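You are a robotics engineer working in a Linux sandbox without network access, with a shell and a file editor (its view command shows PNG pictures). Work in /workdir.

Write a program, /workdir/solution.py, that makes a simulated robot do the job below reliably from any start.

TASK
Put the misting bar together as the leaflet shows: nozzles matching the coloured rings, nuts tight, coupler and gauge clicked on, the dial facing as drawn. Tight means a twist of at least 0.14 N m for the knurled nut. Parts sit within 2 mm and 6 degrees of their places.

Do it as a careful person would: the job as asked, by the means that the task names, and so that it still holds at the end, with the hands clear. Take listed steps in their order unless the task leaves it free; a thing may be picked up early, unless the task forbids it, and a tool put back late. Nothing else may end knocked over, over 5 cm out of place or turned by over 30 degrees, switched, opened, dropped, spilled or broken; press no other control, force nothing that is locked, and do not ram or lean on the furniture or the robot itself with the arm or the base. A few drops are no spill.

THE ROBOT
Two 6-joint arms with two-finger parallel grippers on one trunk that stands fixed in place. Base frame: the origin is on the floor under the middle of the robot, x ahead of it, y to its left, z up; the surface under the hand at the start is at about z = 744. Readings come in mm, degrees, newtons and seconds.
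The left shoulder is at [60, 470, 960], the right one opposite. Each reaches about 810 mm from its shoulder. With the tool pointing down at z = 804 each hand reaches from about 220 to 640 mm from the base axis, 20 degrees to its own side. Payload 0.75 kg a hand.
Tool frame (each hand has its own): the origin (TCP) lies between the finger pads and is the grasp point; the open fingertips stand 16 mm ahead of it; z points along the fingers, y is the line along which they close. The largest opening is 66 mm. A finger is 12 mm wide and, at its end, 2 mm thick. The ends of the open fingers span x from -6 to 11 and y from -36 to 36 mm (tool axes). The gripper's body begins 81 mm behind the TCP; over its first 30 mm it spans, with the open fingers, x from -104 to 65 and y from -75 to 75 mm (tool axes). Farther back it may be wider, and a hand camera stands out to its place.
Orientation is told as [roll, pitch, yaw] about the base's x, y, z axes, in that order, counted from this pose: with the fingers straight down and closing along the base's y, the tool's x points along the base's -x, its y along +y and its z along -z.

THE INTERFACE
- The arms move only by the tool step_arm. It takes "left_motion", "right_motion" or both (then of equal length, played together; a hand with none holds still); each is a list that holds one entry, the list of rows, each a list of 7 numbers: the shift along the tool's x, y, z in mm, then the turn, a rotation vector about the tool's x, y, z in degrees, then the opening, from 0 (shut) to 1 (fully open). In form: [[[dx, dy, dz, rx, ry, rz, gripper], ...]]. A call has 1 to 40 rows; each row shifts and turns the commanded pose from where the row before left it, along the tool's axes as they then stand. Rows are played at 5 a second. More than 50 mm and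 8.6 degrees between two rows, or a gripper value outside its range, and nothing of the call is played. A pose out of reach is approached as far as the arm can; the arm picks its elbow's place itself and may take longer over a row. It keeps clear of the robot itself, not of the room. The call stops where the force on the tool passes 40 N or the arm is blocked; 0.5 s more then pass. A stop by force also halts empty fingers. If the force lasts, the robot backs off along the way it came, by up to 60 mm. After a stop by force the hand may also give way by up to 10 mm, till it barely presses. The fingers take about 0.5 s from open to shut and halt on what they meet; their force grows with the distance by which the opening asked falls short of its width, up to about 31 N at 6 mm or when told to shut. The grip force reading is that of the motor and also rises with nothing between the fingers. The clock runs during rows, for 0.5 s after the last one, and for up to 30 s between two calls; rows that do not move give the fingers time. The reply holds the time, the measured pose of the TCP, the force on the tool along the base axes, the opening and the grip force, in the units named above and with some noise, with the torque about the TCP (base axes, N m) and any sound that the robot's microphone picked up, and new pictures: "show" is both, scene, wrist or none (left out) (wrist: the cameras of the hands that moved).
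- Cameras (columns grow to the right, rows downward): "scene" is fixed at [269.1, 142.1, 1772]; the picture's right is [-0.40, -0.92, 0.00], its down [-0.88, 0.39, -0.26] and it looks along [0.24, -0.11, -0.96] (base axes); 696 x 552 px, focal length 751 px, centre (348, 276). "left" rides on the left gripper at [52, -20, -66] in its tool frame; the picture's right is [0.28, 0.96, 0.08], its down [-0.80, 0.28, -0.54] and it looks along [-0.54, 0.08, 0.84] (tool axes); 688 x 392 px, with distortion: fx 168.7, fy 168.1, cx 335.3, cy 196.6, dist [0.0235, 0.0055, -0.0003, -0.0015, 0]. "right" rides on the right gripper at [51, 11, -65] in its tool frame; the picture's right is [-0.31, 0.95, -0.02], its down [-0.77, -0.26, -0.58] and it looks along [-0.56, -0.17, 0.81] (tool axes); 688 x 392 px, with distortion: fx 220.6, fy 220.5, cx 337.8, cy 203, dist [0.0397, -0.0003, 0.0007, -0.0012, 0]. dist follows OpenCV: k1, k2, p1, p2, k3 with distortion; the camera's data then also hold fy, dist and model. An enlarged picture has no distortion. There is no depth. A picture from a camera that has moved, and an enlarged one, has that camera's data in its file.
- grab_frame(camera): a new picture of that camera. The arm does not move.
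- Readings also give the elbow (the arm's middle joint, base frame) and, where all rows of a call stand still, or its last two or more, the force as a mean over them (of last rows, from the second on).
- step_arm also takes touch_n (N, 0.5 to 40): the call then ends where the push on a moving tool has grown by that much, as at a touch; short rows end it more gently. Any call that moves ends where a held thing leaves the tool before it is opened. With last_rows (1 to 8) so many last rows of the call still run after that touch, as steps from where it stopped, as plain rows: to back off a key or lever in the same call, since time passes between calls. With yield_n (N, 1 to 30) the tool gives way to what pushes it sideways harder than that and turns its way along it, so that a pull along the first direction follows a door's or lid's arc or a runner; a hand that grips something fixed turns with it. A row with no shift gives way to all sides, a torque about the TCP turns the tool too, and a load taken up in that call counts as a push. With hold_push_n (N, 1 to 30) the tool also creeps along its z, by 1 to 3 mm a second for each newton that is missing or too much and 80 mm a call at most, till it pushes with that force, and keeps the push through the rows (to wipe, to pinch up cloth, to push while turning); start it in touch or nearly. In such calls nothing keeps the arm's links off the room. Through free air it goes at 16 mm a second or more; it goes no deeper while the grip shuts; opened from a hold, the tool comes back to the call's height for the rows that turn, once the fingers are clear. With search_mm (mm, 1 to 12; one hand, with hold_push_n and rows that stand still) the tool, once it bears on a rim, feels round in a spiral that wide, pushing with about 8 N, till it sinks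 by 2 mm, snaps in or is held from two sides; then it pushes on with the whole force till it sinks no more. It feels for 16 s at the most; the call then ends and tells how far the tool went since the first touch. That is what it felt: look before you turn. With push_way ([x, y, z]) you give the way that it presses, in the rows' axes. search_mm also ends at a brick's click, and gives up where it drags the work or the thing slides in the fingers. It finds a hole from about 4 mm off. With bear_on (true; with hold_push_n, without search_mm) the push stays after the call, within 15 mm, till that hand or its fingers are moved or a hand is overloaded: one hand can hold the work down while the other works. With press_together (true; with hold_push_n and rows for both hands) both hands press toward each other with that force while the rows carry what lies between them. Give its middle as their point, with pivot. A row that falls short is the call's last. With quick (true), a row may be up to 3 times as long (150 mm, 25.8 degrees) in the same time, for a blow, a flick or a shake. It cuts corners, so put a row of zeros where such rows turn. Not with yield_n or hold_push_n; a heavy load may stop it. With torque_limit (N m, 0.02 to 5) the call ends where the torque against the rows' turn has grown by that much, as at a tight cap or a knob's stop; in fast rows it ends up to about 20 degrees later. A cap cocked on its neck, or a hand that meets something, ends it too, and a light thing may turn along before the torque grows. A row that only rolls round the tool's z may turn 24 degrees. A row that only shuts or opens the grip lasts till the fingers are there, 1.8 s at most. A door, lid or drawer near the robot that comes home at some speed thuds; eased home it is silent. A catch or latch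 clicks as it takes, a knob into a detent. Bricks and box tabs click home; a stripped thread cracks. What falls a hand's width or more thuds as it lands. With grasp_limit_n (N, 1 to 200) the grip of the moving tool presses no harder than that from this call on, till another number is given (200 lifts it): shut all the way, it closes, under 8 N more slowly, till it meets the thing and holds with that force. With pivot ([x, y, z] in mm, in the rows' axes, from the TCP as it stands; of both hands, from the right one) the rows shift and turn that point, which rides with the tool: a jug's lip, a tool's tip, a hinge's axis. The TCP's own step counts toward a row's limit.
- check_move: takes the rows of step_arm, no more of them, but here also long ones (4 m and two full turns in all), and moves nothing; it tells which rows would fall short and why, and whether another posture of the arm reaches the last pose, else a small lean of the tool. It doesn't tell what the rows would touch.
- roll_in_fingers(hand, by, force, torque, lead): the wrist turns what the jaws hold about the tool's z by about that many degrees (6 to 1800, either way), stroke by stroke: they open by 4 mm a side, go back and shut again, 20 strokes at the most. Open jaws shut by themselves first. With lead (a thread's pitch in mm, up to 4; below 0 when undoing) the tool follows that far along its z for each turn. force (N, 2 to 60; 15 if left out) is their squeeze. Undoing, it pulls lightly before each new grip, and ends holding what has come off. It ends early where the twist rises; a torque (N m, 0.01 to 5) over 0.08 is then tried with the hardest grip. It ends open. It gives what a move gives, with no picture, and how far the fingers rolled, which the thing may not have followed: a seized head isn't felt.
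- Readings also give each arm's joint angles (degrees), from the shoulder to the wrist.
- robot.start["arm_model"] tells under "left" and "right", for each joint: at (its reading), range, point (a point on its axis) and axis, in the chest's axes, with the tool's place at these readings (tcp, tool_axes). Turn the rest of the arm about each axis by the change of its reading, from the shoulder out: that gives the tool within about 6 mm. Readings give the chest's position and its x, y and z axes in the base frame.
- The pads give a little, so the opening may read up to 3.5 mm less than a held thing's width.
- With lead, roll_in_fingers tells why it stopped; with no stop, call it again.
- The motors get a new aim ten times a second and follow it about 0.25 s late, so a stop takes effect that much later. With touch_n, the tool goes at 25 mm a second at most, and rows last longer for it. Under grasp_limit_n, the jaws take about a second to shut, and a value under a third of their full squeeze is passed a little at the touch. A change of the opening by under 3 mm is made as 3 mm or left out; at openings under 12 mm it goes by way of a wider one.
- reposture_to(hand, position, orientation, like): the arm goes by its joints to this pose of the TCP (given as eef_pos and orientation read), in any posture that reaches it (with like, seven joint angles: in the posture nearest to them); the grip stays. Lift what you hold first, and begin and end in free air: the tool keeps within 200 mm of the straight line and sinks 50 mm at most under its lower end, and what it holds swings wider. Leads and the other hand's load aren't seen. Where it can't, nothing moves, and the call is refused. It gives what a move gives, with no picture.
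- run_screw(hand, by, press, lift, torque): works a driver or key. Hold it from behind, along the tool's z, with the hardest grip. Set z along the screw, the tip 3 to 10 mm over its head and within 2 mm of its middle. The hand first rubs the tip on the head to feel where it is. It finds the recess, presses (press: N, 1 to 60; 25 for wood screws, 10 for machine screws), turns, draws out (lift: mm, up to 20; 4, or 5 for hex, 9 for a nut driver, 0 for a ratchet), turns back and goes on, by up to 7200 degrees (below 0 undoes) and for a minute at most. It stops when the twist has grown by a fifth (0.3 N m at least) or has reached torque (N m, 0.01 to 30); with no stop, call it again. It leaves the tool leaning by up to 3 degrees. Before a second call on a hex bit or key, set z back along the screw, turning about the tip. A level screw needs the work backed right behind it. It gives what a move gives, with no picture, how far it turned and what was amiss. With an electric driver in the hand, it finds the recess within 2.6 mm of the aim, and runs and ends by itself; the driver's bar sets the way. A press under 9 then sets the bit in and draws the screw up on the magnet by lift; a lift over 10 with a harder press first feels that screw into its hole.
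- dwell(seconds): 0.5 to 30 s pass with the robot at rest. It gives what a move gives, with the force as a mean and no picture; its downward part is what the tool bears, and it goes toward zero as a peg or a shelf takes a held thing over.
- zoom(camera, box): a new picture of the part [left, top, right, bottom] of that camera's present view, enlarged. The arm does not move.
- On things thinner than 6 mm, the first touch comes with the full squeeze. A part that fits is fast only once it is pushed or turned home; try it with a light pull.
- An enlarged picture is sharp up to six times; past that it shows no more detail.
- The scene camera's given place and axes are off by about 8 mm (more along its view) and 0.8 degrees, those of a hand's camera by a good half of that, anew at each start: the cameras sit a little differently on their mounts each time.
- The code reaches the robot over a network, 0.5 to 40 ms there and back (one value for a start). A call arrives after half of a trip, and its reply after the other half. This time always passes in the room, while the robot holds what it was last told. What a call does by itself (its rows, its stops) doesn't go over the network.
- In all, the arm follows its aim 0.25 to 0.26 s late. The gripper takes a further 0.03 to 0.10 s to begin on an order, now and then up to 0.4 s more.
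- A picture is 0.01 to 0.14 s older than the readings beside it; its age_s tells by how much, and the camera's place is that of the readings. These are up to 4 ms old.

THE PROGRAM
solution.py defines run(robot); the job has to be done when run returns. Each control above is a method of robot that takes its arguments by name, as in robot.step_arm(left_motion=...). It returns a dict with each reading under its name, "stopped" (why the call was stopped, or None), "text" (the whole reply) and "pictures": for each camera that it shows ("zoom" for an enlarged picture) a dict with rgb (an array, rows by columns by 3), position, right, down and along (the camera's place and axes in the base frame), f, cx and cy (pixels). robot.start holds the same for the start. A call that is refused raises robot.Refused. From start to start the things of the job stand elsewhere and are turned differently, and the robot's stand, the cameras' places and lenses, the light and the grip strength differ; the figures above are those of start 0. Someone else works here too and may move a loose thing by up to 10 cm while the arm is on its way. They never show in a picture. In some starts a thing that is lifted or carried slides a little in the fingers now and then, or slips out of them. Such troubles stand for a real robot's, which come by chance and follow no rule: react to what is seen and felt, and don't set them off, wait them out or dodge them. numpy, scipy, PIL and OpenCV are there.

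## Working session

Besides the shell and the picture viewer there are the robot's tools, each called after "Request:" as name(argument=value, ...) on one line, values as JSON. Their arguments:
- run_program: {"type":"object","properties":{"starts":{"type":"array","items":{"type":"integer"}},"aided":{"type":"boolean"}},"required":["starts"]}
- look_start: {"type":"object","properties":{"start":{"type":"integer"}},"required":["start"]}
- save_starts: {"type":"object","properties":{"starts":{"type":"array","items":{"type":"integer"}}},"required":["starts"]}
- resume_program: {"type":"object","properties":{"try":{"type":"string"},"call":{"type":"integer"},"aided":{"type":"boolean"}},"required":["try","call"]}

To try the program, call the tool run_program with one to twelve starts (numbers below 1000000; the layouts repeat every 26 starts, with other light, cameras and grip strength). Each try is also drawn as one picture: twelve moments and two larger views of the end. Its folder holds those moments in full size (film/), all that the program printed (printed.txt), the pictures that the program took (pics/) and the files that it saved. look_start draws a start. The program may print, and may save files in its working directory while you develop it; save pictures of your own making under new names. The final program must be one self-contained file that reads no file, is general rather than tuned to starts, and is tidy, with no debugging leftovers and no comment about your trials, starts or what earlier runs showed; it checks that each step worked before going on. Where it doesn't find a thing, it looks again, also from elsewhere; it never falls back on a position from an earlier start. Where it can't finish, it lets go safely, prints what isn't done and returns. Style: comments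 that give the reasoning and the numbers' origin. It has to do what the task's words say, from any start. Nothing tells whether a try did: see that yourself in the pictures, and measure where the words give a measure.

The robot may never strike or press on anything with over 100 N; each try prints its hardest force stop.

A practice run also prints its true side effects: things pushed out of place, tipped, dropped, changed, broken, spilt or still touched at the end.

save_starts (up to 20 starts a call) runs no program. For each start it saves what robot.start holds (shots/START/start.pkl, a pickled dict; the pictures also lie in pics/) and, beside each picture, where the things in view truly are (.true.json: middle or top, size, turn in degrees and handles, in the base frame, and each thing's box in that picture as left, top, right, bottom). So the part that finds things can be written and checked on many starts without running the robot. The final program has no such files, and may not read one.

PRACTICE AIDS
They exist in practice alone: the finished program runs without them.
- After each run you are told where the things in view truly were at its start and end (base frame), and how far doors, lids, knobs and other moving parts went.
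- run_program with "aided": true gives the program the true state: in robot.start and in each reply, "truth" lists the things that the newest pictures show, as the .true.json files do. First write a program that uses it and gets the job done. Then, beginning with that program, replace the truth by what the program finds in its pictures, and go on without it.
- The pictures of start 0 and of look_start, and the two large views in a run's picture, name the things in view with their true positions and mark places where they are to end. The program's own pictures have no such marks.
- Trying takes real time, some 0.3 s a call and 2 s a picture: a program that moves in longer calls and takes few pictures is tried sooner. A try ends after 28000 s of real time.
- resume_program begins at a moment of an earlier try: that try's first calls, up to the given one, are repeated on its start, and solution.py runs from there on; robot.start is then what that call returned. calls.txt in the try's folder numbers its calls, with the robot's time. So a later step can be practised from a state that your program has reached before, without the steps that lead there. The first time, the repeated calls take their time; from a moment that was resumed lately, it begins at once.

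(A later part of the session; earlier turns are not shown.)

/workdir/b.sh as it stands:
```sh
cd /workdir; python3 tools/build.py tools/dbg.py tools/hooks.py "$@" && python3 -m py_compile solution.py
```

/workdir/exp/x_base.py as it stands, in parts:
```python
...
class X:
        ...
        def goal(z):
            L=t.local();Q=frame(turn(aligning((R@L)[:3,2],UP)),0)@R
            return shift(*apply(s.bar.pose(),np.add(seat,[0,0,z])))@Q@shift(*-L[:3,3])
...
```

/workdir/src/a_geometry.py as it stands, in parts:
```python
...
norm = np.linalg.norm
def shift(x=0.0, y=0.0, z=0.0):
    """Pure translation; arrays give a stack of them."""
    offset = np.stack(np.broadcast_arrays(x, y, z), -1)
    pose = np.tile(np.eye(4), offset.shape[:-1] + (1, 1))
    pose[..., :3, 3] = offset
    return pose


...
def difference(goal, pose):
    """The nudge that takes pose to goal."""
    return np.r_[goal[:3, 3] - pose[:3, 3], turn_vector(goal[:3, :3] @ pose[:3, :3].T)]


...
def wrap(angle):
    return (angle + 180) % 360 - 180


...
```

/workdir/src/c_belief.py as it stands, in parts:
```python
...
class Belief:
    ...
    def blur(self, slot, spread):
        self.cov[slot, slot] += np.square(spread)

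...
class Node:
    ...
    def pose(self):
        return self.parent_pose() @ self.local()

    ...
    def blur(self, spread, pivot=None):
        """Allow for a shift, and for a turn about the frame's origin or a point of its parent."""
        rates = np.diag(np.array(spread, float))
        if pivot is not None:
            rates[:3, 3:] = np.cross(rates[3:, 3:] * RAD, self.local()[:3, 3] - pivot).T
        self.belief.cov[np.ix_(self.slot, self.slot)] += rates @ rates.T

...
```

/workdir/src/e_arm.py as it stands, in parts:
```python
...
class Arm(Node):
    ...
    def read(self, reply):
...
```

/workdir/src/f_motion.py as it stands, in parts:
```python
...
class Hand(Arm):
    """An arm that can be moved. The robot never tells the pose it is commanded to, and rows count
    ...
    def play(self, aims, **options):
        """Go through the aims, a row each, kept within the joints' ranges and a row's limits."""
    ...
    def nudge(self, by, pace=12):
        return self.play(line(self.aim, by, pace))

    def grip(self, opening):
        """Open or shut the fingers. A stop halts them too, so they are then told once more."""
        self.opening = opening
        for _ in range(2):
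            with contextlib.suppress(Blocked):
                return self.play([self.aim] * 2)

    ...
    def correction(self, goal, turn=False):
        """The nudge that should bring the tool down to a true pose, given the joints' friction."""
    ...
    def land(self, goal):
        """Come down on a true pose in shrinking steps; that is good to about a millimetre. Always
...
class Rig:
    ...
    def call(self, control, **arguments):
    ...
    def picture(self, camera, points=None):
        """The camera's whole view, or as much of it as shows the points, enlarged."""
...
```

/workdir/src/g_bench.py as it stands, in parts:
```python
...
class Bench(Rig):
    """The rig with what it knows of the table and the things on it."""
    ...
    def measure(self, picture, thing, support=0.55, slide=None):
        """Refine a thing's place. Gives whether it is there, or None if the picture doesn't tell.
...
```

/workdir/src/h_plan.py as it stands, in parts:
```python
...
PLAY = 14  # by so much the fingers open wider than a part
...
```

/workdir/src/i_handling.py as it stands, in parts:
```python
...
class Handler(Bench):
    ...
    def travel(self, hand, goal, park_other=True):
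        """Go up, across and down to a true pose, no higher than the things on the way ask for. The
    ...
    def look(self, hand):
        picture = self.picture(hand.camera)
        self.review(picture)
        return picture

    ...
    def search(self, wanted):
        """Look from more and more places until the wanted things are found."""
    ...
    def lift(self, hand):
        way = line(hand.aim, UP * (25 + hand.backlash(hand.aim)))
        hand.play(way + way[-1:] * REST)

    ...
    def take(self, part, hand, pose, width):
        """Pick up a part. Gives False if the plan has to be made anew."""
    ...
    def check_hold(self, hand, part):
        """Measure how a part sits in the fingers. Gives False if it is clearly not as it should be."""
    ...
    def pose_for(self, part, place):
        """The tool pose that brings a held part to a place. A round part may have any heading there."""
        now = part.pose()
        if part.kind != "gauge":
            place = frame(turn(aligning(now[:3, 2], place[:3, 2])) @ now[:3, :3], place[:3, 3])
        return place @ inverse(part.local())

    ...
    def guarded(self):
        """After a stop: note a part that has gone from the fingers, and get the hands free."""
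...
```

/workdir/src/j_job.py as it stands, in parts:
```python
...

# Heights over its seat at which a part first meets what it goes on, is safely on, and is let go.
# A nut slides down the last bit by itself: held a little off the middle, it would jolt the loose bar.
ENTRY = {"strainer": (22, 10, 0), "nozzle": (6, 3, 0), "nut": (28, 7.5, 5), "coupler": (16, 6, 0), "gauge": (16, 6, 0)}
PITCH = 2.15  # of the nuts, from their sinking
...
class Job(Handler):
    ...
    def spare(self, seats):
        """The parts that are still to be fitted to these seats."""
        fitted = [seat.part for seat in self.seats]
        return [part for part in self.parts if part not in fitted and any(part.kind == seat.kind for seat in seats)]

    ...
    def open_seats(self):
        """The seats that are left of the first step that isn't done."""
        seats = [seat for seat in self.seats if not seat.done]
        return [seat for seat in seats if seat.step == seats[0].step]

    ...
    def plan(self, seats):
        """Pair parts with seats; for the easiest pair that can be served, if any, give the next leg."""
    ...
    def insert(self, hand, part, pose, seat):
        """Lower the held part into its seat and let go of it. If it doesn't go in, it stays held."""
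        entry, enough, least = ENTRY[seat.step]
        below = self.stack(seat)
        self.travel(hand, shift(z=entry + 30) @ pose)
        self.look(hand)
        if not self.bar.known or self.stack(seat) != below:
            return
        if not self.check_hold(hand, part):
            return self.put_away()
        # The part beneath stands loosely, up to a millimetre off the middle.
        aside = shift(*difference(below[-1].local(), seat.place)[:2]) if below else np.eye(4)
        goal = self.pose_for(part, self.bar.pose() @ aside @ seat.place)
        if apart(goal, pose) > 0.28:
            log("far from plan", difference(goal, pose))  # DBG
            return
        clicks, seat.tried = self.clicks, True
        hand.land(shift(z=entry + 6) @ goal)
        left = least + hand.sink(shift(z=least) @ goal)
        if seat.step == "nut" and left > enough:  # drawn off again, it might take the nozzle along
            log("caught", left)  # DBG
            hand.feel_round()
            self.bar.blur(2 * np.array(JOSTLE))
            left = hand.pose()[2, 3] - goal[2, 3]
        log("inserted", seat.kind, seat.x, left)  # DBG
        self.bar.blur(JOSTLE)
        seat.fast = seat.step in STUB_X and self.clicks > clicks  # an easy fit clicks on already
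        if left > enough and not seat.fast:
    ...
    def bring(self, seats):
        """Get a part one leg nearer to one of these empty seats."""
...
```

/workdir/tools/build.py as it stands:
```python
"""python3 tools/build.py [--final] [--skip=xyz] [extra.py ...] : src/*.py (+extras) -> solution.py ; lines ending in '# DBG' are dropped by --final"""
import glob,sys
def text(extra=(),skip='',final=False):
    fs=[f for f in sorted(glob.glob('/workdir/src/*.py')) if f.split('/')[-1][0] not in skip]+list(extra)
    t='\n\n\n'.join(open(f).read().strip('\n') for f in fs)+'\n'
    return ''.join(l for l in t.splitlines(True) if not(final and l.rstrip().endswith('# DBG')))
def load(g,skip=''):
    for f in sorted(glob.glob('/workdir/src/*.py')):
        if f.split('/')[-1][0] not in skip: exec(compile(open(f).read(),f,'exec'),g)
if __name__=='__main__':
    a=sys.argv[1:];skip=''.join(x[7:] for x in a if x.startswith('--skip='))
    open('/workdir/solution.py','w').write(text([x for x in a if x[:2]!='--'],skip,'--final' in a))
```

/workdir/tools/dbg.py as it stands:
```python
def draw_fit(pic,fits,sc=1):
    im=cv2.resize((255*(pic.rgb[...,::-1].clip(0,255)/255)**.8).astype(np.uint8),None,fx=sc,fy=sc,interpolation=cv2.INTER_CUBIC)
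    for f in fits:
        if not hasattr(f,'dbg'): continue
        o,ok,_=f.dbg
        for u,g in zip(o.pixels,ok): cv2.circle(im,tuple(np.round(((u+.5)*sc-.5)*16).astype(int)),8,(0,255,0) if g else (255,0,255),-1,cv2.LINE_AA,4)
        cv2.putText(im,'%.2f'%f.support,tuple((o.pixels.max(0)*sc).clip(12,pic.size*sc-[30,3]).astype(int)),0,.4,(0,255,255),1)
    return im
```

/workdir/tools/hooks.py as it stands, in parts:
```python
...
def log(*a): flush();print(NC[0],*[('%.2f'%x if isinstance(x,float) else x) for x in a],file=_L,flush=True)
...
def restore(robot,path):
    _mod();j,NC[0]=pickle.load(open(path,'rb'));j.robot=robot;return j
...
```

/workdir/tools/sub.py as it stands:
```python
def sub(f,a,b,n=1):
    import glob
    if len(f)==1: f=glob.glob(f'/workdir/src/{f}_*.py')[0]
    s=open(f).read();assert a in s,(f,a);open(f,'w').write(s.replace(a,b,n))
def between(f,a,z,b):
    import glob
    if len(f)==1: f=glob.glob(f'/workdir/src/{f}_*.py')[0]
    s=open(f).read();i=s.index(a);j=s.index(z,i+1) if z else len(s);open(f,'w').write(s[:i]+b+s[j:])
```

View /workdir/v/a.png

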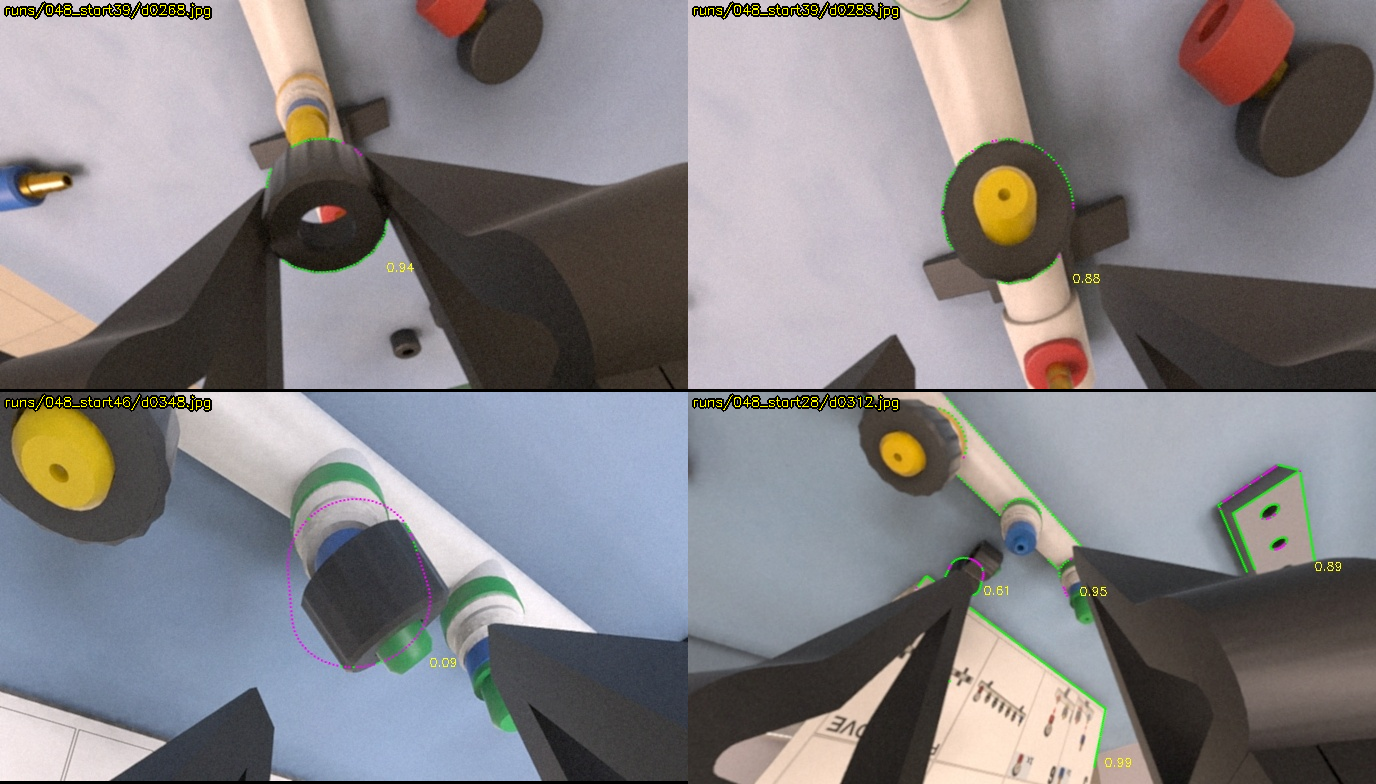

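```bash
cd /workdir && cat > exp/t_nutstat.py <<'E'
import glob,re,sys,numpy as np
np.set_printoptions(precision=1,suppress=True,linewidth=200)
num=lambda s:[float(x) for x in re.findall(r'-?\d+\.?\d*',s)]
R=[]
for d in sorted(glob.glob('runs/0*')):
    n=int(d[5:8])
    if n<int(sys.argv[1]): continue
    try: L=open(d+'/log.txt').read().split('\n')
    except: continue
    kind=None
    for i,l in enumerate(L):
        if ' took ' in l: kind=l.split()[2]
        if kind=='nut' and ' sink ' in l and ' sink ' not in L[i+1]:
            S=[];k=i
            while ' sink ' in L[k]: S.insert(0,num(L[k]));k-=1
            if len(S)<4 or len(S[0])!=13: continue
            S=np.array(S);S[:,3]+=5*(n in(47,48))
            c=S[-1,0];ev=[x.split(None,1)[1][:60] for x in L[i+1:i+14] if x and num(x)[0]<=c+5 and re.search('thud|unseated|seated False|BLOCKED|slid nut',x)]
            R.append((d[5:],S,ev))
print(len(R))
g=[r for r in R if not r[2] and r[1][-1,3]<1.2]
print('good',len(g))
A=np.array([np.r_[np.hypot(*S[-1,1:3]),S[-3:,3],np.hypot(*S[-1,10:12]),S[-1,12],np.hypot(*S[-1,4:6])] for _,S,_ in g])
print('xy, z3, Fxy, Fz, tilt');print(np.percentile(A,[0,10,50,90,100],axis=0))
for d,S,ev in R:
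    if ev and d[:3] not in('048',): print(d,int(S[-1,0]),ev);print(S[-2:,[1,2,3,4,5,7,8,9,10,11,12]])
E
python3 exp/t_nutstat.py 33
```

```text
239
good 138
xy, z3, Fxy, Fz, tilt
[[ 0.   0.6  0.6 -1.   0.2  0.4  0. ]
 [ 0.2  2.1  0.8 -0.3  0.9  2.8  0.1]
 [ 0.6  6.8  2.3  0.1  3.   4.7  0.3]
 [ 1.1  8.9  4.5  0.5 10.5  9.1  0.9]
 [ 3.1 13.   7.5  1.  19.8 14.3  1.6]]
035_start4 380 ['TEXT step_arm heard: thud']
[[-0.4  0.1  9.7  0.5  0.   3.9 -0.2  5.4 -1.6  0.2  2.7]
 [ 0.3  0.7  5.1  0.5  0.1  3.6 -0.8  5.4 -0.6  1.5  3.7]]
038_start21 394 ['slid nut 0.72 0.94 [-0.2 -0.  -0.6  0.7  1.   1.4]']
[[-0.1 -0.8  6.   0.3  0.1  1.   2.3  6.8  1.3  1.7  1.8]
 [-0.8 -1.5 -0.3 -0.   0.3  1.5  3.6  8.6 -6.9 -6.6  2.3]]
038_start22 283 ['slid nut 0.30 0.96 [ 0.4 -0.4 -1.6  0.5  1.2  4.6]']
[[ 0.2  0.2  1.5 -0.4 -0.3 -0.2  3.1  6.1  0.3  0.7  2.4]
 [ 0.2  0.1  0.2 -0.2 -0.3 -0.3  3.1  4.9  3.1  1.3  6.1]]
038_start24 336 ['unseated yellow nozzle -60', 'unseated yellow nozzle 120']
[[ -0.6   0.4   1.1   0.2   0.1   5.4  -1.    3.5 -14.5   6.2   5.3]
 [ -0.3   0.3   1.1   0.2   0.    5.4  -1.2   1.5 -14.    7.    9.5]]
038_start24 387 ['slid nut 0.81 0.96 [ 0.2  0.3 -0.5 -0.2  0.1 -1.5]']
[[-0.4  0.7  0.7  0.5  0.5  3.2 -4.2  6.2 -7.8  5.3  2.3]
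 [-0.4  0.7  0.6  0.5  0.5  3.3 -4.5  4.6 -9.6  7.   5.3]]
038_start30 350 ['slid nut 0.63 0.90 [ 0.3 -0.3 -0.4 -0.3 -0.3  2.7]']
[[ 0.1 -0.1  1.3 -0.5  0.3  1.1  3.9  9.6 -4.7 -7.5  2.6]
 [ 0.6  0.4  0.2 -0.5  0.2  0.6  3.4  8.3  0.7 -0.7  8.9]]
038_start30 379 ['slid nut 0.86 0.99 [-0.2 -0.3 -0.4 -0.2  0.4  1.5]']
[[ -0.    0.4   0.7   0.5   0.6   5.8  -2.2   4.6 -11.9   9.    7. ]
 [  0.1   0.3   0.6   0.4   0.6   5.7  -2.3   3.1 -14.3   9.6   8.2]]
040_start26 284 ['unseated yellow nozzle 120']
[[ 1.1  0.6 12.2  0.  -0.2 -0.   1.6  1.6  2.   1.5  1.8]
 [ 0.9  0.7  9.4  0.1 -0.2 -0.5  1.1 -0.1  2.3  1.4  7.3]]
042_start26 289 ['BLOCKED stopped in row 2 (right hand): it sank and bears aga']
[[ 0.4  0.6 11.7  0.7 -0.8  0.6 -0.   2.2  1.1  2.   3.1]
 [ 0.9  0.9 11.5  0.8 -1.  -0.  -0.7 -2.1  4.1  2.9 15.6]]
042_start26 308 ['BLOCKED stopped in row 2 (right hand): it sank and bears aga']
[[ 0.1 -0.4 11.6  1.1 -1.1  0.9 -0.1  1.3  1.9  1.   2.1]
 [ 0.9  0.3 10.   1.3 -1.4 -0.  -0.6 -1.6  0.5  0.6  6.6]]
042_start26 346 ['BLOCKED stopped in row 2 (right hand): it sank and bears aga']
[[ 0.2 -0.2 10.1 -0.1  0.1  0.4  0.2 -0.5  1.6  1.6  5.8]
 [ 1.   0.5 10.1  0.1 -0.1 -0.7 -0.3 -5.1  1.5  1.1 16.4]]
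042_start26 364 ['BLOCKED stopped in row 2 (right hand): it sank and bears aga']
[[ 0.6  0.3 13.2  0.9 -0.8  0.4  0.8  2.   1.5  1.3  2.3]
 [ 1.1  0.5 11.1  1.  -1.  -0.4  0.3 -0.4  6.3  4.5 13.4]]
043_start29 656 ['BLOCKED stopped in row 2 (right hand): the force on the tool']
[[-0.9 -1.2  6.9 -0.4  0.5  1.2  4.4  6.6 -2.5 -2.2  1.9]
 [-0.7 -0.6  2.9 -0.4  0.5  1.5  4.5  6.  -1.8 -2.8  1.3]]
043_start31 514 ['BLOCKED stopped in row 2 (right hand): the force on the tool']
[[-1.  -0.4 11.7  0.1  0.2  0.9  2.1  2.6  2.1  2.7  2.5]
 [-0.8 -0.4  7.   0.   0.3  1.3  2.2  3.   1.5  1.1  2.9]]
043_start32 530 ['TEXT step_arm heard: thud']
[[ 1.  -0.5  7.  -0.3  0.1  1.1  2.7  6.9  0.7  1.3  2.7]
 [ 1.3 -0.2  3.7 -0.3  0.1  0.   2.8  5.7  1.4  1.5  2.9]]
```

```bash
cd /workdir && python3 - <<'E'
import sys; sys.path.insert(0,'tools')
from sub import *
sub('j','''# Heights over its seat at which a part first meets what it goes on, is safely on, and is let go.
# A nut slides down the last bit by itself: held a little off the middle, it would jolt the loose bar.
ENTRY = {"strainer": (22, 10, 0), "nozzle": (6, 3, 0), "nut": (28, 7.5, 5), "coupler": (16, 6, 0), "gauge": (16, 6, 0)}''',
'''# Heights over its seat at which a part first meets what it goes on, and at which it is safely on.
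ENTRY = {"strainer": (22, 10), "nozzle": (6, 3), "nut": (28, 4), "coupler": (16, 6), "gauge": (16, 6)}''')
sub('j','entry, enough, least = ENTRY[seat.step]','entry, enough = ENTRY[seat.step]')
sub('j','left = least + hand.sink(shift(z=least) @ goal)\n','left = hand.sink(goal)\n')
E
head -c 700 shots/0/pics/*scene.true.json; echo; cat > exp/x12.py <<'E'
def run(robot):
    j=restore(robot,'/workdir/runs/040_start26/p20.pkl');j.refuted=[]
    T=[None]
    def truth():
        r=j.call('grab_frame',camera='scene');t=r['truth']
        if T[0] is None: log('TR',str(t)[:600])
        t=t['scene'] if isinstance(t,dict) and 'scene' in t else t
        now=[(x['name'],np.array(list(x.get('middle',x.get('top')))+[x.get('turn',x.get('turn_deg',0))],float)) for x in t if ('nozzle' in x['name'] or 'bar' in x['name'] or 'nut' in x['name'])]
        out=[]
        for n,v in now:
            c=[w for m,w in (T[0] or []) if m==n]
            if c:
                w=min(c,key=lambda w:norm(w[:3]-v[:3]))
                if np.abs(w-v).max()>0.15 and 'nut' not in n: out.append('%s%s'%(n[:3],v-w))
        T[0]=now;return ' '.join(out)
    _s=Hand.sink;K=[0]
    def sink(self,goal,push=5):
        _s(self,shift(z=8)@goal);truth()
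        step=[.7,.7,2,4.5,4.5][K[0]%5];K[0]+=1
        for _ in range(20):
            h=self.pose()[2,3]-goal[2,3]
            if h<0.6 or self.force[2]>7.5: break
            self.nudge(self.correction(shift(z=max(h-step,-1))@goal)[:3]*(0.3,0.3,1),3)
            log('  fine',difference(self.pose(),goal)[:3],(self.aim-self.reading)[:3,3],self.force,truth())
        return self.pose()[2,3]-goal[2,3]
    Hand.sink=sink
    _l=Job.let_go
    def lg(self,hand):
        hand.grip(hand.width+1+PLAY);log('  open',truth());self.lift(hand)
    Job.let_go=lg
    for k in range(7):
        E=[s for s in j.open_seats() if not s.part]
        if E:
            with j.guarded(): j.search(j.spare(E));j.bring(E)
E
bash b.sh exp/x12.py
```

```text
{"time_s": 0.0, "things": [{"name": "misting bar", "centre": [537.0, 41.0, 776.0], "size": [424.0, 90.0, 64.0], "yaw": -95.0, "tilt": 0, "foot_top_z": [744.0, 808.0], "box": [188, 203, 483, 330]}, {"name": "strainer", "centre": [406.0, 421.0, 762.0], "size": [18.0, 18.0, 37.0], "yaw": -83.0, "tilt": 0, "foot_top_z": [744.0, 781.0], "box": [102, 454, 120, 468]}, {"name": "red nozzle", "centre": [379.0, 61.0, 753.0], "size": [18.0, 18.0, 19.0], "yaw": 150.0, "tilt": 0, "foot_top_z": [744.0, 763.0]}, {"name": "strainer", "centre": [586.0, 342.0, 762.0], "size": [18.0, 18.0, 37.0], "yaw": 46.0, "tilt": 0, "foot_top_z": [744.0, 781.0], "box": [115, 307, 131, 321]}, {"name": "yellow nozzle", "cent
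```

```bash
cd /workdir && python3 - <<'E'
import sys; sys.path.insert(0,'tools')
from sub import *
between('exp/x12.py',"        t=t['scene'] if","        out=[]","""        t=t['things'] if isinstance(t,dict) else t
        now=[(x['name'],np.array(list(x['centre'])+[x['yaw'],x['tilt']],float)) for x in t if ('nozzle' in x['name'] or 'bar' in x['name'] or x['name']=='strainer')]
""")
sub('exp/x12.py',"str(t)[:600]","str(t)[:200]")
sub('exp/x12.py',"out.append('%s%s'%(n[:3],v-w))","out.append('%s%s'%(n[:3],','.join('%g'%q for q in v-w)))")
E
bash b.sh exp/x12.py
```

```text
(no output)
```

Request:
resume_program(try="040_start26", call=264, aided=true)

```text
start 26: the program ran to its end; ended at 651 s after 185 calls; force stops 0; side effects: none; picture: runs/049_start26/film.png
truly, at the start (base frame, mm): misting bar middle [484.0, -5.0, 767.0], turned -95.0 degrees; strainer middle [353.0, 374.0, 753.0], turned -83.0 degrees; red nozzle middle [325.0, 15.0, 744.0], turned 150.0 degrees; strainer middle [533.0, 295.0, 753.0], turned 46.0 degrees; yellow nozzle middle [533.0, -284.0, 744.0], turned -91.0 degrees; strainer middle [560.0, 11.0, 753.0], turned 168.0 degrees; green nozzle middle [280.0, 203.0, 744.0], turned 146.0 degrees; strainer middle [268.0, 79.0, 753.0], turned -40.0 degrees; green nozzle middle [552.0, -132.0, 744.0], turned -84.0 degrees; strainer middle [367.0, -26.0, 753.0], turned 142.0 degrees; yellow nozzle middle [267.0, 7.0, 744.0], turned -11.0 degrees; knurled nut middle [259.0, -120.0, 745.0], turned 142.0 degrees; knurled nut middle [352.0, -149.0, 745.0], turned 23.0 degrees; knurled nut middle [393.0, -357.0, 745.0], turned -175.0 degrees; knurled nut middle [315.0, -297.0, 745.0], turned -49.0 degrees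; knurled nut middle [431.0, 240.0, 745.0], turned 136.0 degrees
truly, at the end (base frame, mm): misting bar middle [482.0, -6.0, 767.0], turned -95.0 degrees; red nozzle middle [494.0, 114.0, 817.0], turned 97.0 degrees; yellow nozzle middle [471.0, -125.0, 817.0], turned 177.0 degrees; green nozzle middle [482.0, -5.0, 817.0], turned -110.0 degrees; green nozzle middle [477.0, -66.0, 817.0], turned -150.0 degrees; yellow nozzle middle [488.0, 54.0, 817.0], turned 123.0 degrees; knurled nut middle [488.0, 54.0, 809.0], turned 157.0 degrees; knurled nut middle [482.0, -6.0, 809.0], turned 73.0 degrees; knurled nut middle [471.0, -125.0, 810.0], turned 91.0 degrees; knurled nut middle [477.0, -65.0, 809.0], turned -136.0 degrees; knurled nut middle [494.0, 114.0, 809.0], turned 90.0 degrees; hose coupler middle [601.0, 137.0, 748.0], turned 60.0 degrees; pressure gauge middle [556.0, -207.0, 747.0], turned 36.0 degrees; strainer holder middle [354.0, 162.0, 745.0], turned -94.0 degrees; leaflet middle [750.0, 32.0, 867.0], turned -98.0 degrees
```

```bash
cd /workdir && grep -E "fine|open|LEG|TEXT|insert" runs/049_start26/log.txt | sed -E 's/ +/ /g;s/\[ /[/g;s/ \]/]/g' | cut -c1-170
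```

```text
264 LEG nut [395.4 -356.5] right cost 0.0 to 120 lean [0. 0.]
287 fine [-1. -0.7 6.1] [0.5 2.4 2.3] [-0.8 0.8 1.9] 
289 fine [-0.6 -0.4 5.8] [0.1 2.1 1.9] [1.9 1.6 1.9] 
291 fine [-1. -0.5 4.4] [0.6 2.3 2.6] [0.2 -0.8 1.9] 
293 fine [-0.5 -0.1 4.] [0.3 1.9 2.3] [1.8 0.7 2.2] 
295 fine [-0.7 -0.4 2.5] [0.6 2.2 3.1] [-0.4 -0.5 1.8] 
297 fine [-1. -0.2 0.8] [1. 2. 4.1] [-2.5 -1.8 1.9] mis-2,0,0,-1,1 str0,0,1,0,1 red0,0,1,-1,1 str-1,0,1,-1,1 yel0,0,1,0,1 str-1,-1,1,0,1 gre0,0,1,0,1 str-1,-1,1,0,1 gre-1
299 fine [-1. -0.2 0.7] [1.5 1.5 3.4] [1.3 0.6 4.1] 
301 fine [-1. -0.2 0.7] [2. 1.1 2.7] [-0.3 -1.5 2.8] 
303 fine [-1. -0.2 0.7] [2.3 0.9 2.] [-2. -1. 4.2] 
305 fine [-1. -0.2 0.7] [2.6 0.8 1.2] [-3.3 -2.3 5.6] 
307 fine [-1. -0.2 0.7] [2.8 0.8 0.5] [-3.6 -1.7 4.2] 
309 fine [-0.9 -0.2 0.6] [2.8 0.7 -0.1] [-5.8 -3.2 5.9] 
309 inserted nut 120 0.58
311 open mis1,0,0,0,-1 str0,0,-1,0,-1 red0,0,-1,0,-1 str0,-1,-1,0,-1 yel0,0,-1,0,-1 str0,0,-1,0,-1 gre-1,1,-1,-1,-1 str0,0,-1,0,-1 gre-1,-1,-1,-1,-1 str0,0,-1,0,-1 yel-2,
314 LEG nut [433.3 240.8] left cost 0.0 to -120 lean [5. 5.]
337 fine [0.2 -0.4 5.8] [1.1 -1.6 3.] [2.2 -1.2 2.] red0,-1,0,0,0
339 fine [-0.2 -0.3 3.6] [1.4 -1.6 4.5] [0.6 0.1 1.9] 
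341 fine [-0.1 -0.4 3.6] [1.3 -1.4 3.8] [1.4 -1.4 2.2] 
343 fine [0.1 -0.5 3.1] [1.2 -1.1 3.6] [2.3 -1. 2.7] 
345 fine [0.2 -0.4 2.4] [1. -1. 3.5] [2. -1. 2.4] 
347 fine [-0.3 0.5 -0.1] [1.5 -1.7 5.3] [2.1 -1. 0.1] red-1,1,0,2,0 yel0,0,0,3,0 str-1,0,0,2,0 gre-1,-1,0,0,0 gre0,1,0,1,0 yel1,-1,0,0,0
347 inserted nut -120 -0.09
349 open 
352 LEG nut [317.5 -297.] right cost 0.1 to 60 lean [10. 10.]
376 fine [0.2 0.3 5.2] [0. 1.7 3.7] [1.2 1.1 3.] 
378 fine [-0.4 0. 3.1] [0.6 1.8 3.9] [1.5 2.1 2.3] 
380 fine [-0.1 0.3 1.3] [0.4 1.5 3.6] [1.6 1.5 2.2] yel1,0,0,0,0 gre1,0,0,0,0 str1,0,0,0,0 gre1,0,0,0,0
382 fine [-0.3 0.4 -0.] [0.6 1.3 2.9] [-0.8 -1. 3.8] 
382 inserted nut 60 -0.05
384 open 
387 LEG nut [354.8 -148.7] right cost 0.5 to 0 lean [20. 20.]
412 fine [-0.8 0.2 4.1] [1.3 0.9 4.4] [1.9 2.6 1.9] 
414 fine [-0.4 0.7 0.3] [1.3 0.1 3.6] [1.8 1.1 2.4] mis0,0,0,0,1 red0,0,1,0,1 str0,0,1,0,1 str0,0,1,0,1 gre-1,0,1,0,1 gre-1,0,1,0,1 yel0,0,1,0,1
414 inserted nut 0 0.31
416 open mis0,0,0,0,-1 red0,0,-1,0,-1 str0,0,-1,0,-1 str0,0,-1,0,-1 gre1,0,-1,0,-1 gre0,0,-1,0,-1 yel0,0,-1,0,-1
419 LEG nut [261.3 -119.9] left cost 0.9 to -60 lean [30. 30.]
442 fine [-0.8 0.8 1.7] [2.4 -1.7 4.5] [1.6 -1.1 2.8] yel0,1,0,0,0
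444 fine [-0.9 0.8 -0.3] [2.7 -1.9 3.9] [-4.4 2.7 3.6] mis-1,0,0,1,0 yel-1,1,0,0,0 gre-1,2,0,0,0 yel-1,0,0,0,0
444 inserted nut -60 -0.34
446 open 
```

```bash
cd /workdir
python3 - <<'E'
import sys; sys.path.insert(0,'tools')
from sub import *
between('exp/x12.py',"        out=[]","    _s=Hand.sink","""        out=[]
        for n,v in now:
            c=[w for m,w in (T[0] or []) if m==n]
            if c:
                w=min(c,key=lambda w:norm(w[:3]-v[:3]))
                if norm(w[:3]-v[:3])<20: out.append(np.abs(v-w))
        T[0]=now;return np.max(out,0) if out else None
""")
between('exp/x12.py',"        _s(self,shift(z=8)","        for _ in range(20)","""        _s(self,shift(z=7)@goal);truth()
        step=3;K[0]+=1;goal=shift(*[(-1,0),(1,0),(0,1),(-1,-.5),(1,-.5)][K[0]%5])@goal
        r=self.play([self.aim]*3,grasp_limit_n=LIM);log('  fine eased',difference(self.pose(),goal)[:3],self.width,r[self.side+'_grip_force'])
""")
sub('exp/x12.py','def run(robot):','LIM=1.5\ndef run(robot):')
sub('exp/x12.py',"log('  open',truth());","log('  open',truth());hand.play([hand.aim],grasp_limit_n=200);")
sub('exp/x12.py',"self.force,truth())","self.force,self.width,truth())")
E
bash b.sh exp/x12.py
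```

```text
(no output)
```

Request:
resume_program(try="040_start26", call=264, aided=true)

```text
start 26: the program crashed; ended at 568 s after 87 calls; force stops 0; side effects: none; picture: runs/050_start26/film.png
truly, at the start (base frame, mm): misting bar middle [484.0, -5.0, 767.0], turned -95.0 degrees; strainer middle [353.0, 374.0, 753.0], turned -83.0 degrees; red nozzle middle [325.0, 15.0, 744.0], turned 150.0 degrees; strainer middle [533.0, 295.0, 753.0], turned 46.0 degrees; yellow nozzle middle [533.0, -284.0, 744.0], turned -91.0 degrees; strainer middle [560.0, 11.0, 753.0], turned 168.0 degrees; green nozzle middle [280.0, 203.0, 744.0], turned 146.0 degrees; strainer middle [268.0, 79.0, 753.0], turned -40.0 degrees; green nozzle middle [552.0, -132.0, 744.0], turned -84.0 degrees; strainer middle [367.0, -26.0, 753.0], turned 142.0 degrees; yellow nozzle middle [267.0, 7.0, 744.0], turned -11.0 degrees; knurled nut middle [259.0, -120.0, 745.0], turned 142.0 degrees; knurled nut middle [352.0, -149.0, 745.0], turned 23.0 degrees; knurled nut middle [393.0, -357.0, 745.0], turned -175.0 degrees; knurled nut middle [315.0, -297.0, 745.0], turned -49.0 degrees; knurled nut middle [431.0, 240.0, 745.0], turned 136.0 degrees
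truly, at the end (base frame, mm): misting bar middle [480.0, -6.0, 767.0], turned -94.0 degrees; red nozzle middle [490.0, 113.0, 817.0], turned 87.0 degrees; strainer middle [485.0, 53.0, 795.0], turned -50.0 degrees; yellow nozzle middle [471.0, -126.0, 817.0], turned 161.0 degrees; strainer middle [480.0, -6.0, 795.0], turned 159.0 degrees; green nozzle middle [430.0, -94.0, 742.0], turned 148.0 degrees; strainer middle [475.0, -66.0, 795.0], turned -140.0 degrees; green nozzle middle [452.0, -134.0, 742.0], turned 104.0 degrees; yellow nozzle middle [485.0, 54.0, 817.0], turned 147.0 degrees; knurled nut middle [259.0, -120.0, 745.0], turned 142.0 degrees; knurled nut middle [352.0, -149.0, 745.0], turned 23.0 degrees; knurled nut middle [471.0, -126.0, 809.0], turned 86.0 degrees; knurled nut middle [315.0, -297.0, 745.0], turned -49.0 degrees; knurled nut middle [490.0, 113.0, 809.0], turned 51.0 degrees; hose coupler middle [601.0, 137.0, 748.0], turned 60.0 degrees; pressure gauge middle [556.0, -207.0, 747.0], turned 36.0 degrees
Traceback (most recent call last):
  File "solution.py", line 2045, in run
    with j.guarded(): j.search(j.spare(E));j.bring(E)
                                           ~~~~~~~^^^
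  File "solution.py", line 1802, in bring
    raise Unfinished(f"no {seats[0].kind} was found")
<run_path>.Unfinished: no strainer was found
```

```bash
cd /workdir && grep -E "fine|open|LEG|TEXT|insert|seated" runs/050_start26/log.txt | sed -E 's/ +/ /g;s/\[ /[/g;s/ \]/]/g' | cut -c1-170
```

```text
264 LEG nut [395.4 -356.5] right cost 0.0 to 120 lean [0. 0.]
286 fine eased [-1.9 -0.1 5.5] 31.50 3.50
288 fine [-2. 0. 2.5] [1.6 1.1 3.3] [-1.1 -0.3 1.5] 31.50 [0. 0. 0. 0. 0.]
290 fine [-1.3 0.1 -0.5] [1.6 0.7 3.4] [-0.2 0.2 3.4] 32.00 [6. 1. 0. 23. 0.]
290 inserted nut 120 -0.48
292 open [1. 0. 1. 2. 5.]
296 seated True [-0. -0.2 -0. -0.2 -0. 0.]
296 LEG nut [433.3 240.8] left cost 0.0 to -120 lean [5. 5.]
306 unseated green nozzle 0
306 unseated green nozzle 60
318 fine eased [-0.1 -1.1 6.] 30.80 3.70
320 fine [-0.8 -0.7 4.4] [2.1 -1.3 3.4] [2.1 -1.7 2.4] 30.80 [0. 1. 0. 0. 0.]
322 fine [-0.5 -0.7 2.] [2.1 -0.8 2.9] [0.6 -1.4 2.5] 30.80 [0. 0. 0. 0. 0.]
324 fine [-0.6 -0.7 -3.1] [2.5 -0.5 4.9] [-4.8 2.2 3.7] 30.80 [1. 0. 0. 0. 0.]
324 inserted nut -120 -3.09
326 open [0. 0. 0. 0. 0.]
330 seated True [0.2 0. -0.8 -0.1 0.2 0.]
340 unseated strainer -60
340 LEG green nozzle [426.5 -99.1] right cost 8.3 to [273.4 -18.4 744.6] lean [20.7 5.5]
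346 reseated strainer -60
```

```bash
cd /workdir
cat > exp/x13.py <<'E'
def run(robot):
    j=restore(robot,'/workdir/runs/040_start26/p20.pkl');j.refuted=[]
    T=[None];rng=np.random.default_rng(SEED)
    def truth():
        r=j.call('grab_frame',camera='scene');t=r['truth'];t=t['things'] if isinstance(t,dict) else t
        now=[(x['name'],np.array(list(x['centre'])+[x['yaw'],x['tilt']],float)) for x in t if ('nozzle' in x['name'] or x['name']=='strainer') and x['centre'][2]>780]
        out=[]
        for n,v in now:
            c=[w for m,w in (T[0] or []) if m==n]
            if c:
                w=min(c,key=lambda w:norm(w[:3]-v[:3]))
                if norm(w[:3]-v[:3])<20: out.append(abs(wrap(v[3]-w[3])))
        lost=len(T[0] or [])-len(now);T[0]=now;return 'yaw %.1f/%d lost %d'%(np.mean(out or [0]),max(out or [0]),lost)
    Job.review=Bench.review
    leg=j.plan([s for s in j.open_seats() if s.x==PORT]);hand,part,seat=leg.hand,leg.part,leg.seat
    while not j.take(leg.part,leg.hand,leg.start,leg.width):
        leg=j.plan([s for s in j.open_seats() if s.x==PORT]);hand,part,seat=leg.hand,leg.part,leg.seat
    for k in range(N):
      with j.guarded():
        j.bar.blur((2,2,0,0,0,1))
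        j.travel(hand,shift(z=58)@leg.end);j.look(hand);j.check_hold(hand,part)
        goal=j.pose_for(part,j.bar.pose()@seat.place)
        hand.land(shift(z=34)@goal)
        if hand.sink(shift(z=7)@goal)>1.5:
            log('RES caught');j.lift(hand);continue
        truth();off,step=TRY(k,rng);g=shift(*off)@goal;path=[]
        for _ in range(20):
            d=difference(hand.pose(),goal);h=d[2];path.append(d)
            if h<0.9 or hand.force[2]>7.5: break
            hand.nudge(hand.correction(shift(z=max(h-step,-1))@g)[:3]*(0.6,0.6,1),3 if step<6 else 20)
        tr=truth();b0=j.bar.pose()@seat.place;cov,mean=j.belief.cov.copy(),j.belief.mean.copy()
        j.bar.blur((2,2,1,2,.5,1));j.measure(j.picture(hand.camera),j.bar);mv=difference(j.bar.pose()@seat.place,b0);j.belief.cov,j.belief.mean=cov,mean
        log('RES',step,np.array(off),'before',path[-2][:5],'after',path[-1][:3],'bar',mv[:5],tr)
        j.lift(hand);log('LIFT',truth())
SEED=1;PORT=120;N=24
def TRY(k,rng): return ((0,0) if k<12 else rng.uniform(-1,1,2)),[.8,3,8][k%3]
E
bash b.sh exp/x13.py
```

```text
(no output)
```

Request:
resume_program(try="040_start26", call=264, aided=true)

```text
start 26: the program ran to its end; ended at 943 s after 556 calls; force stops 0; side effects: mb nut0 is still touched; picture: runs/051_start26/film.png
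truly, at the start (base frame, mm): misting bar middle [484.0, -5.0, 767.0], turned -95.0 degrees; strainer middle [353.0, 374.0, 753.0], turned -83.0 degrees; red nozzle middle [325.0, 15.0, 744.0], turned 150.0 degrees; strainer middle [533.0, 295.0, 753.0], turned 46.0 degrees; yellow nozzle middle [533.0, -284.0, 744.0], turned -91.0 degrees; strainer middle [560.0, 11.0, 753.0], turned 168.0 degrees; green nozzle middle [280.0, 203.0, 744.0], turned 146.0 degrees; strainer middle [268.0, 79.0, 753.0], turned -40.0 degrees; green nozzle middle [552.0, -132.0, 744.0], turned -84.0 degrees; strainer middle [367.0, -26.0, 753.0], turned 142.0 degrees; yellow nozzle middle [267.0, 7.0, 744.0], turned -11.0 degrees; knurled nut middle [259.0, -120.0, 745.0], turned 142.0 degrees; knurled nut middle [352.0, -149.0, 745.0], turned 23.0 degrees; knurled nut middle [393.0, -357.0, 745.0], turned -175.0 degrees; knurled nut middle [315.0, -297.0, 745.0], turned -49.0 degrees; knurled nut middle [431.0, 240.0, 745.0], turned 136.0 degrees
truly, at the end (base frame, mm): misting bar middle [341.0, -188.0, 767.0], turned -107.0 degrees; strainer middle [375.0, -74.0, 795.0], turned -12.0 degrees; red nozzle middle [635.0, -17.0, 742.0], turned -87.0 degrees; strainer middle [358.0, -131.0, 795.0], turned -53.0 degrees; yellow nozzle middle [306.0, -302.0, 817.0], turned -153.0 degrees; strainer middle [341.0, -188.0, 795.0], turned -81.0 degrees; green nozzle middle [506.0, -146.0, 742.0], turned -133.0 degrees; strainer middle [324.0, -244.0, 795.0], turned 133.0 degrees; green nozzle middle [341.0, -115.0, 742.0], turned -68.0 degrees; strainer middle [306.0, -302.0, 795.0], turned 6.0 degrees; yellow nozzle middle [607.0, -138.0, 742.0], turned 113.0 degrees; knurled nut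 middle [308.0, -298.0, 846.0], turned 39.0 degrees; knurled nut middle [323.0, -143.0, 745.0], turned 28.0 degrees; knurled nut middle [393.0, -357.0, 745.0], turned -175.0 degrees; knurled nut middle [238.0, -304.0, 745.0], turned -92.0 degrees; knurled nut middle [431.0, 240.0, 745.0], turned 136.0 degrees
```

```bash
cd /workdir && grep -E "RES|TEXT|LIFT" runs/051_start26/log.txt | sed -E 's/ +/ /g;s/\[ /[/g;s/ \]/]/g' | cut -c1-170 | awk '{if($2=="LIFT"){printf " | %s %s", $4,$6}else{printf "\n%s",$0}}'
```

```text
293 RES 0.80 [0 0] before [-0.2 -0.3 1.8 -0. 0.1] after [-0. -0.2 0.8] bar [-0.1 -0.2 0.4 0.1 0.3] yaw 0.0/0 lost 0 | 2.7/9 0
313 RES 3 [0 0] before [-0.2 -0.5 3.2 0.3 -0.5] after [-0. -0.4 0.] bar [0.1 -0.3 -0. 0.1 -0.1] yaw 0.0/0 lost 0 | 5.3/9 0
335 RES 8 [0 0] before [0.2 -0.8 7.6 0.5 -0.5] after [-0.5 0.2 0.2] bar [-0.4 0.3 0. 0.1 -0.1] yaw 0.0/0 lost 0 | 5.0/18 0
365 RES 0.80 [0 0] before [0.2 0.3 1.4 0.6 -0.4] after [-0.2 0.1 0.2] bar [-0.1 0.2 0. 0.1 0.] yaw 0.0/0 lost 0 | 3.3/12 0
389 RES 3 [0 0] before [0.1 -0.1 1.7 0.2 -0.2] after [-0. -0.4 0.1] bar [-0. -0.2 -0. 0.1 -0.] yaw 0.0/0 lost 0 | 6.1/18 0
411 RES 8 [0 0] before [-1.2 -0.3 6.3 0.2 0.] after [-0. -0.1 0.4] bar [0. 0. 0.1 0.2 0.1] yaw 0.1/1 lost 0 | 9.0/30 0
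435 RES 0.80 [0 0] before [-1.1 -1.3 2.7 0.2 0.2] after [-1.2 -1.3 0.4] bar [-1.4 -1.2 0.5 0.1 0.6] yaw 5.3/10 lost 0 | 7.1/22 1
458 RES 3 [0 0] before [-0.3 -0.3 4. 0.4 -0.2] after [0.1 -0.2 0.6] bar [-0. -0.3 0.3 0.1 0.4] yaw 0.0/0 lost 0
459 TEXT step_arm heard: thud, thud | 7.9/15 2
480 RES 8 [0 0] before [-0.3 -0.5 6. 0.3 -0.2] after [0.1 -0.2 3.3] bar [-0.1 -0.5 0.2 0.2 0.3] yaw 3.4/13 lost 0 | 2.1/8 0
508 RES 0.80 [0 0] before [-0.2 -0.2 1.1 0.5 -0.1] after [0.3 0.2 0.8] bar [0.1 0.1 0.5 0.1 0.4] yaw 0.6/1 lost 0 | 14.8/27 1
532 RES 3 [0 0] before [0.5 0.4 3.5 0.7 -0.3] after [-0.1 -0.4 0.3] bar [-0.2 -0.3 0.1 0.1 0.2] yaw 0.2/1 lost 0 | 6.5/10 0
555 RES 8 [0 0] before [-0.4 0.1 6. 0.2 0.2] after [0.3 0.4 0.5] bar [0. 0.3 0.2 0.1 0.3] yaw 0.0/0 lost 0 | 8.3/15 0
583 RES 0.80 [0. 0.9] before [-0.6 0.5 1.5 0.4 0.3] after [-0.6 0.3 0.6] bar [-0.8 -0. 0.3 0.1 0.3] yaw 0.7/2 lost 0 | 8.7/13 0
606 RES 3 [-0.7 0.9] before [0.3 0.7 3.8 0.3 -0.1] after [0.7 0.6 2.8] bar [0.2 0.2 0.2 0. 0.3] yaw 0.2/1 lost 0 | 28.5/64 0
625 RES 8 [-0.4 -0.2] before [0.3 0. 6.3 0. -0.] after [0.4 -0.3 0.4] bar [0.3 -0.1 0.3 0. 0.5] yaw 0.3/1 lost 0 | 16.0/61 0
650 RES 0.80 [0.7 -0.2] before [0.3 -0.9 1.2 0.2 0.2] after [0.6 -0.9 0.7] bar [0.4 -0.7 0.6 0.1 0.6] yaw 0.0/0 lost 0 | 15.0/36 0
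670 RES 3 [0.1 -0.9] before [-0. -0.3 4. 0.1 0.1] after [0.6 -0.8 0.8] bar [0.2 -0.2 -0. -0.1 -0.] yaw 3.3/14 lost 0 | 0.7/1 0
689 RES 8 [0.5 0.1] before [-0.9 -0.9 5.2 -0. 0.1] after [0.3 -0.6 0.4] bar [0.3 -0.2 0.4 0.1 0.8] yaw 0.3/1 lost 0 | 13.7/20 0
713 RES 0.80 [-0.3 0.6] before [-0.6 0.5 1.8 0. -0.1] after [-0.8 0.7 0.9] bar [-1. 0.2 0. -0.1 -0.1] yaw 0.8/2 lost 0 | 1.0/2 0
733 RES 3 [-0.4 -0.1] before [-0.7 -0.3 3.2 0.1 0.5] after [0. -0.5 0.5] bar [-0.1 -0.1 0.5 0.1 0.7] yaw 0.3/1 lost 0 | 10.8/17 0
752 RES 8 [-0.7 -0.2] before [-1.4 -0.1 5.8 -0.1 0.3] after [0. 0.1 1.2] bar [-0.2 0.1 0.6 0.2 1.] yaw 2.3/4 lost 0 | 14.2/39 0
778 RES 0.80 [-0.6 -0.5] before [-1. -0.9 0.9 0. 0.2] after [-1. -0.8 0.8] bar [-1.2 -0.2 0.8 0.2 1.] yaw 3.3/8 lost 0 | 11.2/20 0
799 RES 3 [0.5 -0.4] before [-0.4 -0.8 3. 0.1 0.2] after [0.3 -0.9 0.4] bar [0.3 -0.4 0.3 0.1 0.5] yaw 0.5/1 lost 0 | 13.7/35 0
818 RES 8 [-0. 1.] before [-0.2 0.1 6.7 0. 0.4] after [0.1 0.4 0.3] bar [-0.1 0.6 0.3 0. 0.3] yaw 0.2/1 lost 0 | 7.0/22 0
```

```bash
cd /workdir
cat > exp/t_sinkreg.py <<'E'
import glob,re,sys,numpy as np
np.set_printoptions(precision=2,suppress=True,linewidth=200)
num=lambda s:[float(x) for x in re.findall(r'-?\d+\.?\d*',s)]
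D=[]
for d in sorted(glob.glob('runs/0*')):
    if int(d[5:8])<35: continue
    try: L=open(d+'/log.txt').read().split('\n')
    except: continue
    kind=side=None
    for i,l in enumerate(L):
        if ' took ' in l: kind=l.split()[2]
        if ' land ' in l: side=l.split()[2];el=num(l)[-1]
        if kind=='nut' and ' sink ' in l and ' sink ' not in L[i+1]:
            S=[];k=i
            while ' sink ' in L[k]: S.insert(0,num(L[k]));k-=1
            if len(S)<5 or len(S[0])!=13: continue
            S=np.array(S);S=S[(S[:,3]>3.5-5*(d[5:8] in('047','048','051')))&(S[:,12]<5)]
            s=1 if side=='right' else -1;B=np.array([[.73,.68*s],[-.68,.73*s]])
            e=S[:,1:3]@B.T;ld=S[:,7:9]@B.T
            for k in range(2,len(S)-1):
                if S[k,3]>4: D.append(np.r_[e[k+1],e[k],e[k-1],e[k-2],ld[k+1],ld[k],ld[k-1],ld[k-2],S[k,9],S[k-1,9],el,k])
D=np.array(D);print(len(D))
for a,n in enumerate(('radial','tang')):
    e1,e0,em,emm,l1,l0,lm,lmm=D[:,a:16:2].T;u=(e1+l1)-(e0+l0)
    print(n,'mean %.2f sd %.2f'%(e1.mean(),e1.std()),'pct',np.percentile(e1,[1,5,50,95,99]),'ac',np.corrcoef(e1,e0)[0,1].round(2),np.corrcoef(e1,em)[0,1].round(2))
    X=np.c_[np.ones(len(D)),e0,em,emm,u,l0-lm,lm-lmm,l0,D[:,16]-D[:,17]]
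    c=np.linalg.lstsq(X,e1,rcond=None)[0];print(' 1,e0,em,emm,u,dl,dl2,l0,dlz',c,'res %.2f'%(e1-X@c).std())
    for lo,hi in((0,52),(52,60),(60,70),(70,120)):
        m=(D[:,18]>=lo)&(D[:,18]<hi);print('  elbow',lo,m.sum(),'%.2f %.2f'%(e1[m].mean(),e1[m].std()))
print(np.percentile(np.hypot(D[:,0],D[:,1]),[50,75,90,95,99]))
E
python3 exp/t_sinkreg.py; grep -h -A3 "inserted .* nozzle" runs/048*/log.txt | grep "seated True" | sed -E 's/\[ */[/;s/ +/ /g' | python3 -c "
import sys,re,numpy as np
A=np.array([[float(x) for x in re.findall(r'-?\d+\.?\d*',l)][1:] for l in sys.stdin]);print(len(A),np.percentile(np.hypot(A[:,0],A[:,1]),[25,50,75,90,100]))"
```

```text
775
radial mean 0.06 sd 0.82 pct [-1.85 -1.24  0.06  1.52  2.5 ] ac 0.61 0.23
 1,e0,em,emm,u,dl,dl2,l0,dlz [-0.37  0.52  0.16 -0.06  0.13 -0.25  0.06  0.18 -0.04] res 0.59
  elbow 0 153 0.08 0.96
  elbow 52 292 -0.03 0.78
  elbow 60 183 0.18 0.80
  elbow 70 142 0.11 0.74
tang mean -0.03 sd 0.47 pct [-1.13 -0.8  -0.03  0.79  1.11] ac 0.66 0.28
 1,e0,em,emm,u,dl,dl2,l0,dlz [-0.03  0.63 -0.1  -0.05 -0.1  -0.07 -0.01  0.08 -0.01] res 0.31
  elbow 0 153 -0.09 0.51
  elbow 52 292 -0.04 0.44
  elbow 60 183 -0.01 0.43
  elbow 70 142 -0.00 0.51
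[0.63 1.04 1.51 1.82 2.63]
56 [0.42127569 0.70710678 0.95773392 1.0462888  1.34164079]
```

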